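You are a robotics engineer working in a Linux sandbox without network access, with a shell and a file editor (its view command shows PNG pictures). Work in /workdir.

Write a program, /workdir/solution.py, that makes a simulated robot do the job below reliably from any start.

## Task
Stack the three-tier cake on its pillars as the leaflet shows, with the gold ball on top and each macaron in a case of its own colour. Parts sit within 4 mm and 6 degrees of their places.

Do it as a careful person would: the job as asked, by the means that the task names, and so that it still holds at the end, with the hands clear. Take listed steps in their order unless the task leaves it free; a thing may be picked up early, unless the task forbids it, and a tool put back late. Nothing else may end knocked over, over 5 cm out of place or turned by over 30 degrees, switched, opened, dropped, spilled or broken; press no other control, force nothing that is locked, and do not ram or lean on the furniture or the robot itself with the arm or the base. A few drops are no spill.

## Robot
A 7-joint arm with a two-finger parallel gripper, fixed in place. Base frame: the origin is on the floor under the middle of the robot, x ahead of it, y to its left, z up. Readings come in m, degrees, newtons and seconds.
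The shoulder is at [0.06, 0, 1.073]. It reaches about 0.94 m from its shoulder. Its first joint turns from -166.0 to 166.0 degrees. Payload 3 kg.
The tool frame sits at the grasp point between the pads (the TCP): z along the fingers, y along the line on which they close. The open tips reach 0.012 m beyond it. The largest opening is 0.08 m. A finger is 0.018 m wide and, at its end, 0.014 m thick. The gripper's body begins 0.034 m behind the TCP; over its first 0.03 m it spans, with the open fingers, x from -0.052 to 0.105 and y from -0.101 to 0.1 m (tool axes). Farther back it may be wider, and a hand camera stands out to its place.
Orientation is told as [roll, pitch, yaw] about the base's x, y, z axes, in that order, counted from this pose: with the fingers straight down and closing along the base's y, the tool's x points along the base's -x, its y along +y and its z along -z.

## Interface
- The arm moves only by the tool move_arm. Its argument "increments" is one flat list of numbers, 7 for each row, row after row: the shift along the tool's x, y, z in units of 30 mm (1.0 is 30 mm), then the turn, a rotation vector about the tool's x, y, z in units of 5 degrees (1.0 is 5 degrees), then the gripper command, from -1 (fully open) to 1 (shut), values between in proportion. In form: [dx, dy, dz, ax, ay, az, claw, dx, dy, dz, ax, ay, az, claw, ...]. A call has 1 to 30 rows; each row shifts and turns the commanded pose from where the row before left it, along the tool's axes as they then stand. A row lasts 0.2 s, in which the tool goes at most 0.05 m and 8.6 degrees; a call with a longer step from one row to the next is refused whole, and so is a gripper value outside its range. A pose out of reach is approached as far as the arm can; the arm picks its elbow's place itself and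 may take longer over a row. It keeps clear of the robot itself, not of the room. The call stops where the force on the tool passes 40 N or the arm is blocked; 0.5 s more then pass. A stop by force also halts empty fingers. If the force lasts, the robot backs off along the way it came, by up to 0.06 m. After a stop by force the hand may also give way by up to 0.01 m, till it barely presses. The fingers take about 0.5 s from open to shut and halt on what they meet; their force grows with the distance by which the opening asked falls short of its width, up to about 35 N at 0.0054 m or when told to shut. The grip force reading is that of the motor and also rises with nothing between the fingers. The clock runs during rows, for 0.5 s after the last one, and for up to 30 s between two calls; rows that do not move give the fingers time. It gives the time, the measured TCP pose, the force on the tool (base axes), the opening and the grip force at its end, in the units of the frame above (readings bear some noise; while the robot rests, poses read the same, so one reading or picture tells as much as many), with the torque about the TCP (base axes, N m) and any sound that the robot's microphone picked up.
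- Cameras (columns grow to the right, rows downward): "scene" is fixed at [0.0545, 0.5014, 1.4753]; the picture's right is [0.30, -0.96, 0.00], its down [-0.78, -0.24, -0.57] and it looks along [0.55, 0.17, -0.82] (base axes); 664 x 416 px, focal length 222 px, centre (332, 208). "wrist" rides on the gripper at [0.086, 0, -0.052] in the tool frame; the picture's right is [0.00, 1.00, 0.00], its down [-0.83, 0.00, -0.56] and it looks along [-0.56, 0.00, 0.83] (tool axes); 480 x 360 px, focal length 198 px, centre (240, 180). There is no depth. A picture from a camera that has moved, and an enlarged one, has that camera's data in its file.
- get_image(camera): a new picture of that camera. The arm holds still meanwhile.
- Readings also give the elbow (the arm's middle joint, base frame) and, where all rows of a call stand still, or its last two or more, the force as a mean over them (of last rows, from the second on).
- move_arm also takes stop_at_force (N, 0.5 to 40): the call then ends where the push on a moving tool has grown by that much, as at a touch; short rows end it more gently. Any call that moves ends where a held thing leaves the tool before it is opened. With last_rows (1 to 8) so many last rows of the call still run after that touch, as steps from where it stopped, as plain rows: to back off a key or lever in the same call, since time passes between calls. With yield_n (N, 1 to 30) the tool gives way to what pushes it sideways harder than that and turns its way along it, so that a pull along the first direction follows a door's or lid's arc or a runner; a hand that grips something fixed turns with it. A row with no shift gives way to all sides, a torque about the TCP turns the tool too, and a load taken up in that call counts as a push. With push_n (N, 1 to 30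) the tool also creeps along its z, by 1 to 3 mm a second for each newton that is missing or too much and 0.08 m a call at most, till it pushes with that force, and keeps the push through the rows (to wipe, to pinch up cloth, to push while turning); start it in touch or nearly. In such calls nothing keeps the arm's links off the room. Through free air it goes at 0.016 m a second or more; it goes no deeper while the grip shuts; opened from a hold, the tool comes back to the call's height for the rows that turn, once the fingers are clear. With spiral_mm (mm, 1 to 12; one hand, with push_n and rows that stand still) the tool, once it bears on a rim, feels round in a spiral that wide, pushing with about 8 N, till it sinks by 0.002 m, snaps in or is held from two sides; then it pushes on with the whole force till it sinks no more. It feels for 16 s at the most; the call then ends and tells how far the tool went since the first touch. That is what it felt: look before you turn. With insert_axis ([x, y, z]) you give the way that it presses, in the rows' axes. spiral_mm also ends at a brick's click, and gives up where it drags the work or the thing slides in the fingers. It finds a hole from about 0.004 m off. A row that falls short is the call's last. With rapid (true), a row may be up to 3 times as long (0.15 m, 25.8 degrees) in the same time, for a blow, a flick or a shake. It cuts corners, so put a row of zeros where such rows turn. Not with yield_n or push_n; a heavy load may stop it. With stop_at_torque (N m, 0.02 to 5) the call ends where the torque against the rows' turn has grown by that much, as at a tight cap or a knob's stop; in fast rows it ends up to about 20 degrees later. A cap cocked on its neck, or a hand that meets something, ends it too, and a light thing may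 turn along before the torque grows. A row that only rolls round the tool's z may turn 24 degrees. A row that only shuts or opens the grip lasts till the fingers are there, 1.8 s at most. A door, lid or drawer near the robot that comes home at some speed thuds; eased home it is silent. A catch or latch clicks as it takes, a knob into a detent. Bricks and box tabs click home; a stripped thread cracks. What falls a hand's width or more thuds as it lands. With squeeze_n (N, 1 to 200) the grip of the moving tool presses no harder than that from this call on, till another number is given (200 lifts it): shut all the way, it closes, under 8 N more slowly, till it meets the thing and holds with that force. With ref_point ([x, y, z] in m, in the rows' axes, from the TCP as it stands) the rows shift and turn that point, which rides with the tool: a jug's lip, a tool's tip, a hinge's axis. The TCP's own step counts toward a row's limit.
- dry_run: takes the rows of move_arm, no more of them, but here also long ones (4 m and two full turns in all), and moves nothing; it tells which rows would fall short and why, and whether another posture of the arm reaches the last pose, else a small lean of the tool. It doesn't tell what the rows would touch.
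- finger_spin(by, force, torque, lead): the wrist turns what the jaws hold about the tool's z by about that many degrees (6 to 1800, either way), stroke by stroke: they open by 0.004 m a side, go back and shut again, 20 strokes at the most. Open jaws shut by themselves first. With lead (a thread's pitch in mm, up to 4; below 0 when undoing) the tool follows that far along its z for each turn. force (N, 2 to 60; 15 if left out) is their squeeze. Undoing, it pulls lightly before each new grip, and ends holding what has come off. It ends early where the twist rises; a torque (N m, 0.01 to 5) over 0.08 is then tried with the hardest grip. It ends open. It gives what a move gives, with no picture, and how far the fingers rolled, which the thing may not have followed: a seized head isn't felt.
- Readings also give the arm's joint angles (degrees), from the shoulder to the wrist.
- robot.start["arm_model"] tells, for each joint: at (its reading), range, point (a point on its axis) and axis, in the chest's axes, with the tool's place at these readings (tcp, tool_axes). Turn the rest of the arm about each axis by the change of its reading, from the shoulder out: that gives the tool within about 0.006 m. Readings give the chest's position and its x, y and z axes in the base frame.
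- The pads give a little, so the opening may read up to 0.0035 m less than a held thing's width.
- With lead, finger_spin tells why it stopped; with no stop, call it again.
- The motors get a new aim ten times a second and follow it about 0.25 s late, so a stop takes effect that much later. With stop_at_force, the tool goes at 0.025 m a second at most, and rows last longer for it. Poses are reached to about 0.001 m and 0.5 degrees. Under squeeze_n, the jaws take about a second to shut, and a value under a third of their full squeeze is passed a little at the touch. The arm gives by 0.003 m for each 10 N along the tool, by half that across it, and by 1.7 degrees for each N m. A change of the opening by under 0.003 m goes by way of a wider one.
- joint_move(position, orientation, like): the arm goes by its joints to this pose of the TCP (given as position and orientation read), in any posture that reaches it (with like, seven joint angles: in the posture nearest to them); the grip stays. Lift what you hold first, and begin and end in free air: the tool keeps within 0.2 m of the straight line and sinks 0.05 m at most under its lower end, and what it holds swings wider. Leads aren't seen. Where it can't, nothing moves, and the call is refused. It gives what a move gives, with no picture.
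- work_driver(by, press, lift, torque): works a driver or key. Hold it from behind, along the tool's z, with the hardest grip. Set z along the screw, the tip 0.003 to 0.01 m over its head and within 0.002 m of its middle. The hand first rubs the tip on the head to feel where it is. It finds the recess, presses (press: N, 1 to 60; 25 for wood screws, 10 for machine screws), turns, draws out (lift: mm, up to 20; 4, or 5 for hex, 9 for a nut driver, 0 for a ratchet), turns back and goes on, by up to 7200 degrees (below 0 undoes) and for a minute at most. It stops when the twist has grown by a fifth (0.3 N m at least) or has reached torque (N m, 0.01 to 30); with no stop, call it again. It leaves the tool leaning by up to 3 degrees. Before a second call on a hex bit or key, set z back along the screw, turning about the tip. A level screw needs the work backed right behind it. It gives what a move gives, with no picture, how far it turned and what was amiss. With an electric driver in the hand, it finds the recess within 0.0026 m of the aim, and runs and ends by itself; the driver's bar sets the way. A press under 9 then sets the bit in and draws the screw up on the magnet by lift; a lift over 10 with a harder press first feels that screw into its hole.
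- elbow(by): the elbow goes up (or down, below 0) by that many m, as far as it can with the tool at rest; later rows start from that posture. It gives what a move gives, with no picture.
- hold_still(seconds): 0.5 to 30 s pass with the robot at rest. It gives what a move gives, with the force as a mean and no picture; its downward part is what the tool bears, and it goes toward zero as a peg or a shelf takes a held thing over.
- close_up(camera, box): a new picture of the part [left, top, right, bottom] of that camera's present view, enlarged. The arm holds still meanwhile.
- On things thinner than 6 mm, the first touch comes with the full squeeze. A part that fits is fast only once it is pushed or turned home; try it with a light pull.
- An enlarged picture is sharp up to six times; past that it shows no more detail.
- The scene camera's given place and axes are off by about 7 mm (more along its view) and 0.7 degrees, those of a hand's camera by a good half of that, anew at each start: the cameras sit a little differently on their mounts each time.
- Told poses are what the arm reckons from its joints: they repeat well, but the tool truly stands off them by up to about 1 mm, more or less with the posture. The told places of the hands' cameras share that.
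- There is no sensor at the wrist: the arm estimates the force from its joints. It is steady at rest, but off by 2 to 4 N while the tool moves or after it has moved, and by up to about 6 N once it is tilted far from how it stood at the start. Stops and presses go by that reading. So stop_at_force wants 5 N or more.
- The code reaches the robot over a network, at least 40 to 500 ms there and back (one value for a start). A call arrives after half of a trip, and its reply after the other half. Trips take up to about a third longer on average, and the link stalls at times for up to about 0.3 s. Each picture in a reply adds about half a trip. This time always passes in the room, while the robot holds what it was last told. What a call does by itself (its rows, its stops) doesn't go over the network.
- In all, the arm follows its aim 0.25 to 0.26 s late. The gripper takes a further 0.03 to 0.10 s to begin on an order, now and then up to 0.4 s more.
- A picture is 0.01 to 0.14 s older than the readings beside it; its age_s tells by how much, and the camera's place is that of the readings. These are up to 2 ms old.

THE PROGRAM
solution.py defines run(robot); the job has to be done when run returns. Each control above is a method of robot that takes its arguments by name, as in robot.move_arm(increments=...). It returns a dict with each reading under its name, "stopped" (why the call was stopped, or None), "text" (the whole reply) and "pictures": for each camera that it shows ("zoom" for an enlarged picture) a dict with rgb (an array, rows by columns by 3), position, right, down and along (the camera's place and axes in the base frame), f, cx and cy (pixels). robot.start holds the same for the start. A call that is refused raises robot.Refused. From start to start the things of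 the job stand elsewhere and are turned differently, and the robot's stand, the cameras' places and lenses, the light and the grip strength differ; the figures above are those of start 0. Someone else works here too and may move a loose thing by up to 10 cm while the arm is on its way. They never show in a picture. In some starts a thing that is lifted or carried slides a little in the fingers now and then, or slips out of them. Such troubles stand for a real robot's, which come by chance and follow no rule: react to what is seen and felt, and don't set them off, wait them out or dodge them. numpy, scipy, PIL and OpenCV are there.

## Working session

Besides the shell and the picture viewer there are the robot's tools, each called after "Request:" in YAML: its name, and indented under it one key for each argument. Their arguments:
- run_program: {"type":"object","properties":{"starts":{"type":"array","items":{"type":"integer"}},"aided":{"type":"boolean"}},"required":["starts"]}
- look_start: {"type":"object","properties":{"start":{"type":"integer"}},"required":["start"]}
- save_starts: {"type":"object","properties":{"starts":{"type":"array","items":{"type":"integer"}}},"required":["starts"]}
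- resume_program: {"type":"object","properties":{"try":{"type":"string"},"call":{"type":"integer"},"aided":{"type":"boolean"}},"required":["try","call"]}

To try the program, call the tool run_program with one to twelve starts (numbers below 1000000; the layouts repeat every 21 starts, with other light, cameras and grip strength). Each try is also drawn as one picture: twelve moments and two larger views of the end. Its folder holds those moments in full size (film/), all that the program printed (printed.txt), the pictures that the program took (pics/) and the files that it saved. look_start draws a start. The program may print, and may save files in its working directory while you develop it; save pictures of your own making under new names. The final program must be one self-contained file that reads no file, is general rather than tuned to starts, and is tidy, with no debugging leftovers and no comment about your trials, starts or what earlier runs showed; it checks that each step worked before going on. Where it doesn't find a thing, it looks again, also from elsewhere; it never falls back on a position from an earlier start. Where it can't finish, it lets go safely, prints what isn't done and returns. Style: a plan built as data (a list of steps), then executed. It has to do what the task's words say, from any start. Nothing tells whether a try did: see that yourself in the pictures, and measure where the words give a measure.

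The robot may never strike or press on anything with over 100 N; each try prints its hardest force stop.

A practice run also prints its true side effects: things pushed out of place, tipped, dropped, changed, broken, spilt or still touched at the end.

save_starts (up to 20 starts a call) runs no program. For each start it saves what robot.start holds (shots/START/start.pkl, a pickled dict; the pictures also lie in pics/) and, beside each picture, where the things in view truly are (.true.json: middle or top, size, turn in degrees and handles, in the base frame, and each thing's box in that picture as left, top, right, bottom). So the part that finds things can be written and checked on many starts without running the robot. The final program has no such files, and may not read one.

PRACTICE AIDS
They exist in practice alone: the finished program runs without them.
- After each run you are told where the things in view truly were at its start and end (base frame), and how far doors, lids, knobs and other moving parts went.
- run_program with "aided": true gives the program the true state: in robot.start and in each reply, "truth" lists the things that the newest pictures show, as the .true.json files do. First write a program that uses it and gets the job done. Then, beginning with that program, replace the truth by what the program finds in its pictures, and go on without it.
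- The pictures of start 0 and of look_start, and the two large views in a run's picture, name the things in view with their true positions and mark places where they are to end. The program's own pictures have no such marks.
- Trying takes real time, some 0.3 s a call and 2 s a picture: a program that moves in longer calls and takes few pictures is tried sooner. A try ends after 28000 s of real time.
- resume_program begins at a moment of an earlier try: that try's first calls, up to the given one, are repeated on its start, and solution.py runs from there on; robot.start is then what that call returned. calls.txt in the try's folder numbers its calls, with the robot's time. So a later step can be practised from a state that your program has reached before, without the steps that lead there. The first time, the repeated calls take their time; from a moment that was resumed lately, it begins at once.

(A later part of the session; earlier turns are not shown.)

```bash
cd /workdir; cat src/50_scene.py src/15_solids.py; cat dev/trailer.py dev/x_carry.py dev/t_plan2.py
```

```text
# ------------------------------------------------------------------------------------------- scene

class Scene:
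    """What stands where. The first of the built and of the racked things carries the others."""
    SAFE_INLAND = 0.16

    def __init__(self, start):
        self.counter = USUAL_COUNTER_HEIGHT
        self.scene_camera = Drum(Pose(start["pictures"]["scene"]["position"]), 0.05, -0.02, 0.3)
        self.fixtures, self.built, self.racked, self.loose = [], [], [], []
        self.front = self.side = None
        self.covered, self.cases = [], []

    @property
    def cake(self):
        return self.built[0].pose

    def tier(self, shape):
        return next(thing for thing in self.built if thing.shape is shape)

    def solids(self, *without):
        return self.fixtures + solids_of(thing for thing in self.built + self.racked + self.loose if thing not in without)

    def above_counter(self, points):
        """Distances from the counter, which ends a little before its front edge once that is known."""
        height = points[..., 2] - self.counter
        return signed_distance(np.array([height, -self.front.inverse(points)[..., 1] - 0.004])) if self.front else height

    def inland(self, points):
        """How far points lie within the counter's edges."""
        return np.minimum(self.front.inverse(points)[..., 1], self.side.inverse(points)[..., 1])

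    def free_spots(self, thing, keep_off=()):
        """Some places on the counter, well apart, where a part can be left; the near, roomy and well reached first."""
        chart = Map(self.cake.p, 0.6, 0.01)
        spots, inside = chart.points, self.inland(chart.points)
        room = clearance(spots[:, :, None] + 0.01 * Z, self.solids(thing) + self.covered + list(keep_off), 0.2) - thing.shape.size
        way, reach = (np.linalg.norm(flat(spots - point), axis=2) for point in (thing.middle, SHOULDER))
        scores = 2 - 0.4 * way - np.abs(reach - 0.55) + 4 * np.minimum(room, 0.07) + 2 * np.minimum(inside, 0.11)
        return [spot for spot, _ in chart.peaks([scores * (room > 0.012) * (inside > 0.06) * (inside < 0.4)], 0.0, 0.07, 5)]

    def can_slide(self, tier, spots, solids):
        """Whether a tier has a straight and free way over the counter to each spot."""
        lanes = np.linspace(tier.pose.p, spots, 20, axis=1)[:, :, None] + 0.01 * Z
        room = clearance(lanes, solids + self.covered, 0.15) - tier.shape.rim
        return room.min(axis=1) > np.minimum(0.012, room[:, 0] - 0.001)

    def districts(self):
        """Points spread over the part of the counter that is within reach."""
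        points = [self.front([self.front.inverse(self.cake.p)[0] + along, inward, 0.0]) for along in span(0.9, 0.3) for inward in (0.15, 0.42)]
        return [point for point in points if apart(point, SHOULDER) < 0.85 and self.inland(point) > 0]

    def parts(self, shape):
        return [thing for thing in self.racked + self.loose if thing.shape is shape]

    def missing(self, shape):
        """Whether fewer parts of a shape are known than the job has."""
        return sum(thing.shape is shape for thing in self.built + self.racked + self.loose) < shape.count

    def used_up(self, shape):
        return sum(thing.shape is shape for thing in self.built) >= shape.count

    def forget(self, thing):
        for group in (self.built, self.racked, self.loose):
            if thing in group:
                group.remove(thing)

    @staticmethod
    def carry(group, pose):
        change = pose @ group[0].pose.inverse
        for thing in group:
            thing.pose = change @ thing.pose

    def note_edges(self, views):
        """The counter's edge toward the robot, its end on the left of the cake, and where it is covered."""
        cake, solids = self.cake.p, self.solids()
        self.front = find_brink(views, solids, cake, azimuth(cake) - 90 + span(45, 15), (-0.5, 0.5))
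        self.side = self.front and find_brink(views, solids, self.front(self.front.inverse(cake) * X), [self.front.yaw - 90], (-0.25, -0.01))
        if not self.side:
            raise Trouble("the counter's edges aren't clear in the pictures")
        dark = np.unique(np.round(np.vstack([spot_slate(view, self.counter) for view in views]) / 0.02), axis=0) * 0.02
        self.covered = [Drum(Pose(p), 0.02, -0.02, 0.02) for p in dark if self.inland(p) > 0.02]

    def note_rack(self, view):
        solids = self.fixtures + solids_of(self.built)
        for guess in spot_rack(view, self.counter):
            if view.shows(view.project(RACK.solids(guess)[0].corners)).all() and apart(guess.p, self.cake.p) > BOTTOM.BOARD + 0.03:
                pose, support = measure_rack(view, guess, solids)
                if support > 0.5 and self.racked:
                    self.carry(self.racked, pose)
                elif support > 0.5:
                    self.racked = [Thing(RACK, pose)] + [Thing(shape, pose @ place) for shape, place in RACK.stock()]

    def sightings(self, view):
        """The parts on the counter that a view shows."""
        solids = self.fixtures + solids_of(self.built + self.racked)

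        def free(point):
            return apart(point, SHOULDER) < 0.98 and self.inland(point) > 0 and not hidden(point[None], view.pose.p, solids, 0.005)[0]

        def spots(colour, height, radius):
            return [flat(p) + self.counter * Z for p in spot_discs(view, colour, self.counter + height, radius, self.cake) if free(p)]

        found = [(MIDDLE, *measure_loose(MIDDLE, [view], pose, solids), 0.33)
                 for pose in spot_sockets(MIDDLE, view, chart_below(view, self.counter + MIDDLE.height)) if free(pose(MIDDLE.middle))]
        found += [(TOP, *measure_loose(TOP, [view], upright(p), solids, 0.015), 0.45) for p in spots("blue", 0.05, 0.03)]
        for colour, shape in MACARONS.items():
            found += [(shape, *measure_loose(shape, [view], upright(p), solids), 0.33) for p in spots(colour, 0.018, 0.013)]
        found += [(BALL, *measure_ball([view], p + BALL.RADIUS * Z, solids), 0.7) for p in spots("gold", BALL.RADIUS, 0.011)]
        return [Thing(shape, pose) for shape, pose, support, least in sorted(found, key=lambda entry: entry[3] - entry[2])
                if support > least and view.shows(view.project(pose(shape.skin))).mean() > 0.85]

    def support(self, thing, view):
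        """How well a view bears a thing out; middling where it doesn't show the thing's place plainly."""
        points, solids = thing.pose(thing.shape.skin), self.solids(thing)
        in_plain_view = (angle_between(view.pose.p - thing.middle, Z) < 40 and view.shows(view.project(points)).all()
                         and hidden(points, view.pose.p, solids).mean() < 0.3)
        return Gauge(thing.shape, [view], solids).fit(thing.pose, (2, 2, 2, 2, 2, 2))[1] if in_plain_view else 0.5

    def rests(self, thing, slack=0.002):
        """Whether a part touches something without being sunk into it, unless that may be a hole."""
        gap, sinking = (min(clearance(points, self.solids(thing)), points[:, 2].min() - self.counter)
                        for points in map(thing.pose, (thing.shape.skin, thing.shape.flesh)))
        return gap < 5 * slack and (sinking > -slack or thing.may_stand_in_hole)

    def admit(self, thing, pose, views):
        """Gives a part a measured pose, raised out of the counter, if it rests there and shows its colour."""
        shape, rough = thing.shape, thing.pose
        thing.pose = pose.shifted(max(self.counter + shape.resting(shape.middle)[2] - pose(shape.middle)[2], 0.0) * Z)
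        if isinstance(shape, Tier) or (self.rests(thing) and Gauge(shape, views, self.solids(thing)).tint(pose) > 0.35):
            return True
        thing.pose = rough
        return False

    def note(self, view):
        """Brings the loose things and the rack up to date with a view; where two would overlap, the surer or larger counts."""
        self.note_rack(view)
        supports = {thing: self.support(thing, view) for thing in self.loose}
        doubtful = self.sightings(view) + [thing for thing in self.loose if 0.4 <= supports[thing] < 0.8]
        self.loose = [thing for thing in self.loose if supports[thing] >= 0.8]
        for thing in sorted(doubtful, key=lambda thing: not isinstance(thing.shape, Tier)):
            vacant = clearance(thing.middle[None], solids_of(self.racked[:1] + self.loose)) > 0.003
            if vacant and (thing in supports or self.admit(thing, thing.pose, [view])):
                self.loose.append(thing)
        self.loose = [thing for thing in self.loose if not self.used_up(thing.shape)]

    def nests(self, shape):
        """Poses in the holes and hollows into which a part may have dropped."""
        if isinstance(shape, Macaron):
            return [self.cake @ spin(yaw) @ Pose(self.cases[0][1]) for yaw in range(0, 360, 30)]
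        holes = [rack.pose @ place for rack in self.racked[:1] for _, place in RACK.stock()]
        holes += [tier.pose @ floor for tier in self.built if isinstance(tier.shape, Tier) for floor in tier.shape.socket_floors]
        return [] if isinstance(shape, Tier) else holes

    def strays(self, shape, views, point):
        """Where a lost part may lie near a point, the likeliest first; the board's gold is first masked, as it drowns the rest."""
        parts = [thing for thing in self.built if not isinstance(thing.shape, Tier)] + self.racked[1:] + self.loose
        known = [thing.pose(thing.shape.skin) for thing in parts] + [block.corners for block in self.fixtures]
        known += [self.cake(place + circle(BOTTOM.CASE_RADIUS)) for colour, place in self.cases if MACARONS[colour] is shape]
        solids, board = self.solids(), self.cake(circle(BOTTOM.BOARD, BOTTOM.BOARD_TOP))

        def vacant(pose):
            middle = pose(shape.middle)
            return apart(middle, point) < 0.36 and self.inland(middle) > -0.005 and clearance(middle[None], solids_of(parts)) > 0.004

        def tinted(pose):
            return np.mean([view.sample(shape.colour, view.project(pose(shape.middle + circle(shape.width / 4)))) for view in views]) > 0.3

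        guesses = [pose for masks in (known + [board], known) for pose in spot_strays(shape, views, point, masks, solids)]
        found = [measure_stray(shape, views, guess, solids) for guess in guesses + self.nests(shape) if vacant(guess)]
        things = []
        for pose, support in sorted(found, key=lambda entry: -entry[1]):
            thing = Thing(shape, pose)
            new = clearance(thing.middle[None], solids_of(things)) > 0
            if support > 0.55 and new and vacant(pose) and tinted(pose) and self.rests(thing, 0.004):
                things.append(thing)
        return things[:4]

# ------------------------------------------------------------------------------------------ solids

def signed_distance(beyond):
    return np.sqrt(np.square(np.maximum(beyond, 0)).sum(axis=0)) + np.minimum(np.max(beyond, axis=0), 0)


class Drum:
    """A cylinder round a pose's upright, with rounded edges."""

    def __init__(self, pose, radius, bottom, top, rounding=0.0):
        self.centre, self.axis, self.rounding = pose((bottom + top) / 2 * Z), pose.axis, rounding
        self.radius, self.half = radius - rounding, (top - bottom) / 2 - rounding
        self.size = np.hypot(radius, (top - bottom) / 2)

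    def distance(self, points):
        d = points - self.centre
        along = d @ self.axis
        out = np.sqrt(np.maximum(np.einsum("...k,...k", d, d) - along ** 2, 0))
        return signed_distance(np.array([out - self.radius, np.abs(along) - self.half])) - self.rounding


class Block:
    def __init__(self, pose, low, high):
        self.centre, self.axes = pose(np.add(low, high) / 2), pose.R
        self.half = np.subtract(high, low) / 2
        self.size, self.corners = np.linalg.norm(self.half), pose(list(itertools.product(*zip(low, high))))

    def distance(self, points):
        return signed_distance(np.moveaxis(np.abs((points - self.centre) @ self.axes) - self.half, -1, 0))


def clearance(points, solids, enough=0.06):
    """The least distance from the solids of each set of points (the last two axes), up to enough."""
    sets = points.reshape(-1, *points.shape[-2:])
    least = np.full(len(sets), enough)
    low, high = sets.min(axis=1), sets.max(axis=1)
    for solid in solids:
        near = np.linalg.norm(solid.centre - np.clip(solid.centre, low, high), axis=1) < solid.size + enough
        if near.any():
            least[near] = np.minimum(least[near], solid.distance(sets[near]).min(axis=1))
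    return least.reshape(points.shape[:-2])


def hidden(points, eye, solids, margin=-0.0007):
    """Whether the line of sight to each point comes nearer than the margin to a solid."""
    shares = np.linspace(0.0, 0.95, 40) ** 1.6
    return clearance(points[:, None] + shares[:, None] * (eye - points)[:, None], solids, 0.01) < margin


def box_skin(xs, ys, zs, spacing):
    axes = [np.linspace(lo, hi, max(2, int(np.ceil((hi - lo) / spacing)) + 1)) for lo, hi in (xs, ys, zs)]
    grid = np.array(list(itertools.product(*axes)))
    return grid[((grid == grid.min(axis=0)) | (grid == grid.max(axis=0))).any(axis=1)]


HAND_SKIN = np.vstack([
    box_skin((-0.019, 0.019), (-0.1, 0.1), (-0.046, -0.034), 0.0125),
    box_skin((-0.031, 0.031), (-0.103, 0.103), (-0.12, -0.075), 0.035),
    box_skin((-0.024, 0.024), (-0.102, 0.102), (-0.075, -0.06), 0.03),
    box_skin((-0.053, -0.028), (-0.016, 0.016), (-0.085, -0.044), 0.016),
    box_skin((0.072, 0.11), (-0.016, 0.016), (-0.083, -0.046), 0.019),
    box_skin((0.03, 0.072), (-0.006, 0.006), (-0.095, -0.07), 0.02),
    box_skin((-0.045, 0.045), (-0.1, 0.1), (-0.17, -0.12), 0.05),
])
FINGER_PROFILE = [(0.012, 0.0, 0.014), (0.003, 0.0, 0.014), (-0.006, 0.0, 0.014),
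                  (-0.015, 0.011, 0.021), (-0.024, 0.01, 0.026), (-0.034, 0.01, 0.026)]


def finger_skin(opening):
    return np.array([(x, side * (opening / 2 + y), z) for z, inner, outer in FINGER_PROFILE
                     for y in (inner, outer) for x in (-0.009, 0.0, 0.009) for side in (-1, 1)])


def finger_solids(pose, opening):
    return [Block(pose @ spin(side), (-0.009, opening / 2, -0.034), (0.009, opening / 2 + 0.02, FINGER_TIP))
            for side in (0, 180)]

# ======== dev logging ========
import time as _time, traceback as _tb, pickle as _pk
_LOG=open('log.txt','w'); _S={'truth':{}, 'n':0,'t':0}
np.set_printoptions(precision=1,suppress=True,linewidth=200)
_REC={'truth':[],'items':[]}
_vi=View.__init__
def _vinit(self,*a,**k): _vi(self,*a,**k); self.n=len(_REC['truth'])-1
View.__init__=_vinit
def _p(p): return (p.p.copy(),p.R.copy())
def _snap(h):
    sc=h.scene; g=lambda G:[(t.shape.name,_p(t.pose)) for t in G]
    return dict(counter=sc.counter,cases=sc.cases,fixtures=[(type(f).__name__,dict(f.__dict__)) for f in sc.fixtures],built=g(sc.built),racked=g(sc.racked),loose=g(sc.loose),held=g([h.held]) if h.held else None,aim=_p(h.arm.aim),pose=_p(h.arm.pose),opening=h.arm.opening,white=h.lens.white,mount=_p(h.lens.mount),front=sc.front and _p(sc.front),side=sc.side and _p(sc.side),n=_S['n'],pic=len(_REC['truth'])-1)
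def _ser(x):
    if isinstance(x,View): return ('view',x.n,x.opening)
    if isinstance(x,Pose): return ('pose',_p(x))
    if isinstance(x,Thing): return ('thing',x.shape.name,_p(x.pose))
    if isinstance(x,Shape): return ('shape',x.name)
    if isinstance(x,Grip): return ('grip',_p(x.pose))
    if isinstance(x,(Drum,Block)): return ('solid',)
    if isinstance(x,Step): return ('step',x.label)
    if isinstance(x,(list,tuple)): return [_ser(y) for y in x[:12]]
    return x
def _log(*a): print(f"[{_S['n']} p{len(_REC['truth'])-1}]",*a,file=_LOG,flush=True)
def _f(p): return f"{p.p*1e3} yaw {p.yaw:.1f} lean {p.lean:.1f}"
def _h(p): return f"{p.p*1e3} r {apart(p.p,SHOULDER):.2f} q {Postures([p]).angles[0].round()[[0,4,5,6]]} lean {angle_between(p.axis,-Z):.0f}"
def _err(shape,pose):
    nm=shape.name.replace('gold ','chocolate '); c=pose(.036*Z) if shape is BALL else pose(shape.middle)
    T=[t for t in _S.get('now',[]) if t['name']==nm]
    if not T: return 'no truth'
    t=min(T,key=lambda t:np.linalg.norm(np.array(t['centre'])-c))
    return f"err {(c-t['centre'])*1e3} tilt {pose.lean:.1f}/{t['tilt']}"+(f" dyaw {wrap(pose.yaw-t['yaw']-45,90):.1f}" if isinstance(shape,Tier) else '')
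class _Spy:
    def __init__(s,r): s._r=r; s.start=r.start; s.Refused=r.Refused
    def __getattr__(s,k):
        f=getattr(s._r,k)
        def g(**kw):
            if _S['n']>1300 or len(_REC['truth'])>300: raise RuntimeError('dev cap')
            r=f(**kw); _S['n']+=1; _S['t']=r.get('time_s',_S['t'])
            if r.get('pictures'): _S['now']=r.get('truth',[]); _REC['truth'].append(_S['now'])
            if r.get('stopped'): _log('   stopped:',str(r['stopped'])[:110],r.get('ft_force'))
            snd=[l for l in r.get('text','').split('\n') if 'sound' in l.lower() or 'heard' in l.lower()]
            if snd and k!='dry_run': _log('   ',snd)
            if k=='dry_run' and 'would fall short' in r: _log('   dry:',r['text'][:200].replace('\n',' | '))
            _S['last']=r; _S['g']=r.get('grip_force',_S.get('g'))
            return r
        return g
def _wrap(cls,name,after):
    f=getattr(cls,name)
    def g(self,*a,**k):
        t=_time.process_time()
        h=getattr(self,'hand',self); item=dict(name=name,args=_ser(a),before=_snap(h))
        try: r=f(self,*a,**k)
        except Trouble as e:
            _log(name,'TROUBLE',type(e).__name__,e); item['trouble']=str(e); _REC['items'].append(item); raise
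        if name!='travel': item.update(result=_ser(r),after=_snap(h),args_after=_ser(a)); _REC['items'].append(item)
        m=after(self,r,*a,**k)
        if m: _log(name,m,f'({_time.process_time()-t:.1f})')
        return r
    setattr(cls,name,g)
_fit=Gauge.fit
def _gfit(self,*a,**k):
    r=_fit(self,*a,**k); _S.setdefault('sup',[]).append(round(r[1],2)); return r
Gauge.fit=_gfit
_wrap(Job,'survey',lambda s,r:f"cake {_f(s.scene.cake)} at {s.scene.front.inverse(s.scene.cake.p)*1e3} mount {s.hand.lens.mount.p*1e3} loose {sorted(t.shape.name[:4] for t in s.scene.loose)} racked {len(s.scene.racked)} fixtures {len(s.scene.fixtures)}")
_wrap(Job,'remeasure',lambda s,r,t,*a,**k:f"{t.shape.name} {r} {_S['sup'][-2:]} {_err(t.shape,t.pose)}")
_wrap(Job,'find_feet',lambda s,r,t:f"{_S['sup'][-2:]} {_err(t.shape,t.pose)}")
_wrap(Job,'choose_grips',lambda s,r,t,*a:f"{len(r)} {_h(t.pose@r[0].pose) if r else ''}")
_wrap(Job,'reach_for',lambda s,r,t,*a:f"{_S['sup'][-1]}" if isinstance(t.shape,Tier) else None)
_wrap(Job,'measure_held',lambda s,r:f"{_S['sup'][-2:]} open {s.arm.opening*1e3:.1f} g{_S.get('g')} in hand {s.hand.held.middle*1e3} axis {np.degrees(np.arcsin(s.hand.held.pose.axis[:2]))} {_err(s.hand.held.shape,s.hand.load.pose)}")
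_wrap(Job,'track',lambda s,r,b:f"{_S['sup'][-1]} moved {(r.p-b.pose.p)*1e3} {r.yaw-b.pose.yaw:.1f}")
_wrap(Job,'lower',lambda s,r,t,d:f"{r} off {(s.hand.load.pose.p-t.p)*1e3} hand {_h(s.arm.pose)}")
_wrap(Job,'inspect',lambda s,r,st:f"{_S['sup'][-1]} off seat {(s.seat(st).inverse(s.scene.built[-1].middle)-st.shape.middle)*1e3} {_err(st.shape,s.scene.built[-1].pose)}")
_wrap(Job,'examine',lambda s,r,t:f"{t.shape.name} {bool(r)} {max(_S['sup'][-5:])} at {s.scene.front.inverse(t.middle)*1e3} {_err(t.shape,t.pose)}")
_fs=find_stick
def find_stick(views,pose,solids):
    r=_fs(views,pose,solids); _log('stick',r is not pose,f'{r.lean:.0f}',[round(angle_between(v.pose.p-pose(BALL.middle),Z)) for v in views]); return r
_st=Scene.strays
def _strays(s,shape,views,point):
    r=_st(s,shape,views,point); _log('strays',shape.name,'near',s.front.inverse(point)*1e3,[s.front.inverse(t.middle)*1e3 for t in r],'truth',[(s.front.inverse(t['centre'])*1e3,t['tilt']) for t in _S.get('now',[]) if t['name']==shape.name.replace('gold ','chocolate ')]); return r
Scene.strays=_strays
_wrap(Job,'slides_to_edge',lambda s,r,t,*a:f"{len(r)} from {s.scene.front.inverse(t.pose.p)*1e3} yaw {t.pose.yaw:.0f} to "+(f"{s.scene.front.inverse(r[0][0].p)*1e3} yaw {r[0][0].yaw:.0f} grip {bearing(t.pose.R@r[0][1].pose.p)+45:.0f}" if r else 'None'))
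_wrap(Job,'slide',lambda s,r,t,v,p,g:f"{t.shape.name} to {s.scene.front.inverse(p.p)*1e3} {_h(p@g.pose)} real q {s.arm.joints}")
_sw=Hand.swing_to
def _swing(s,goal):
    q=s.arm.joints; r=_sw(s,goal)
    if not r or abs(q[4]-s.arm.joints[4])>60 or q[5]<10: _log('swing',r,q.round(),'->',s.arm.joints.round(),'z',round(s.arm.aim.p[2],2))
    return r
Hand.swing_to=_swing
_wrap(Job,'put_down',lambda s,r,p:f"{s.scene.loose[-1].shape.name} {s.scene.front.inverse(s.scene.loose[-1].middle)*1e3}")
_wrap(Job,'grasp',lambda s,r,t,*a:f"{_h(s.arm.pose)} real q {_S['last'].get('joint angles')} open {s.arm.opening*1e3:.1f}" if isinstance(t.shape,Tier) or t.shape is BALL else None)
_wrap(Hand,'travel',lambda *a,**k:None)
_wrap(Job,'locate',lambda *a,**k:None)
_wrap(Job,'let_go',lambda s,r:' '.join(f"{t['centre']} t{t['tilt']}" for t in _S['last'].get('truth',[]) if t['name']==r.shape.name.replace('gold ','chocolate ') and np.linalg.norm(t['centre']-r.middle)<.03))
_do=Job.do
def _jdo(self,step):
    _log('==',step.label,self.failures)
    try: return _do(self,step)
    except Exception as e: _log('TROUBLE',type(e).__name__,e,'' if isinstance(e,Trouble) else _tb.format_exc()); raise
Job.do=_jdo
_run=run
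def run(robot):
    t=_time.time()
    try: _run(_Spy(robot))
    except Exception: print(_tb.format_exc()[-900:]); _log(_tb.format_exc())
    _REC['start']={k:v for k,v in robot.start.items() if k!='pictures'}; _pk.dump(_REC,open('rec.pkl','wb'))
    _log('end real',round(_time.time()-t),'cpu',round(_time.process_time()))
def _run(robot):
    job=Job(robot); job.attempt('survey',job.survey); sc=job.scene; plan=make_plan(sc.cases); job.ATTEMPTS=4
    far=[t for t in sc.loose if isinstance(t.shape,Macaron) and apart(t.middle,SHOULDER)>.8 and sc.inland(t.middle)>.4]
    def carry(step):
        _log('==',step.label,job.failures)
        if not job.hand.held: job.fetch(step)
        _log('inland',sc.front.inverse(job.hand.load.middle)*1e3)
        job.hover_over([job.seat(step)],step.depth+step.shape.headroom); job.set_aside()
    if far:
        t=far[0]; sc.built+=[x for x in sc.parts(t.shape) if x is not t]; sc.loose=[x for x in sc.loose if x not in sc.built]
        step=[p for p in plan if p.shape is t.shape][0]; job.attempt(step.label,job.do,step)
    else:
        job.attempt(plan[0].label,job.do,plan[0])
    mid,top,ball=plan[10],plan[15],plan[16]
    top=replace(top,base=BOTTOM,seat=mid.seat@top.seat); ball=replace(ball,base=BOTTOM,seat=top.seat@ball.seat)
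    if sc.cake.p[1]>.45:
        for _ in range(2): job.attempt('ball',carry,ball)
    else:
        for s in (mid,top): job.attempt(s.label,carry,s)
_wrap(Hand,'come_inland',lambda s,r:f"{s.scene.front.inverse(s.load.middle)*1e3} q {s.arm.joints}")
exec(open('/workdir/dev/off.py').read())
import multiprocessing as mp
np.set_printoptions(precision=0,suppress=True)
RUNS=sorted(glob.glob('runs/02[67]*'))+['runs/025_start50']
def one(c):
    rng=np.random.default_rng(c); d=RUNS[c%len(RUNS)]; s=int(d.split('start')[1])%21
    R=Rec(d); it=[i for i in R.items if i['name']=='survey'][0]; sn=it['after']; job=mk(R,sn,s%10); sc=job.scene; cake=sc.cake
    plan=make_plan([('pink',BOTTOM.CASE_CIRCLE*heading(15+60.*k)+.012*Z) for k in range(6)])
    sc.loose=[t for t in sc.loose if not isinstance(t.shape,Macaron)]
    sc.built+=[Thing(p.shape,cake@p.seat) for p in plan[:10]]; sc.racked=[t for t in sc.racked if t.shape is not LONG]
    mid=sc.parts(MIDDLE)[0]; top=sc.parts(TOP)[0]; F=sc.front.inverse
    for t in (mid,top):
        for _ in range(200):
            p=t.pose.p+heading(rng.uniform(0,360))*rng.uniform(0,.1)*(rng.random()<.6)
            if sc.inland(p)>t.shape.rim*.7 and clearance((p+.01*Z)[None],sc.solids(t),.2)>t.shape.rim+.01: break
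        t.pose=upright(p,rng.uniform(0,360))
    out=[f'{c} L{s} mid {F(mid.pose.p)[:2]*1e3} top {F(top.pose.p)[:2]*1e3}']; bad=False
    job.locate=lambda sh:(sc.parts(sh)[0],None)
    job.find_feet=lambda th:None
    def pk(th,v,g):
        job.th=th
        if not g: raise Trouble('no grips')
        if isinstance(th.shape,Tier):
            h=job.hand; h.arm.aim=h.arm.pose=(th.pose@g[0].pose).shifted(.045*Z); h.arm.opening=.014; h.held=Thing(th.shape,g[0].pose.inverse); sc.forget(th)
            h.arm.can_follow=lambda p:True; h.arm.move=lambda p,*a,**k:out.append('in '+str([(F(q(h.held.middle))*1e3).round().astype(int).tolist() for j,q in enumerate(p) if j==len(p)-1 or (j and np.linalg.norm(2*q.p-p[j-1].p-p[j+1].p)>1e-6 and p[j+1].p[2]>q.p[2] and q.p[2]==p[0].p[2])])); h.come_inland(); h.held=None
    def pd(pl): job.th.pose=pl[0]; out.append(f'{job.th.shape.name[:4]}->{F(job.th.middle)[:2]*1e3}')
    def sl(th,v,pl,g):
        out.append(f'{th.shape.name[:3]}>{F(pl.p)[:2]*1e3}'); n=th.shape is TOP
        th.pose=upright(pl.p+flat(rng.normal(size=3))*.001,pl.yaw+rng.normal()*(6 if n else 1))
    job.pick_up=pk; job.put_down=pd; job.slide=sl; t=time.process_time()
    for k in (10,15):
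        for tries in range(2):
            try: job.fetch(plan[k]); break
            except (Trouble,IndexError) as e: out.append('TROUBLE '+str(e)[:22])
        else: bad=True; break
        sh=plan[k].shape; out.append('|')
        sc.loose=[t for t in sc.loose if t.shape is not sh]; sc.built.append(Thing(sh,job.seat(plan[k])))
        if k==10: sc.built+=[Thing(p.shape,job.seat(p)) for p in plan[11:15]]; sc.racked=sc.racked[:1]
    return ('BAD ' if bad else 'ok  ')+' '.join(out)+f' [{time.process_time()-t:.0f}s]'
if __name__=='__main__':
    with mp.Pool(2) as p:
        for r in p.imap_unordered(one,[int(a) for a in sys.argv[1:]] or range(66)): print(r,flush=True)
```

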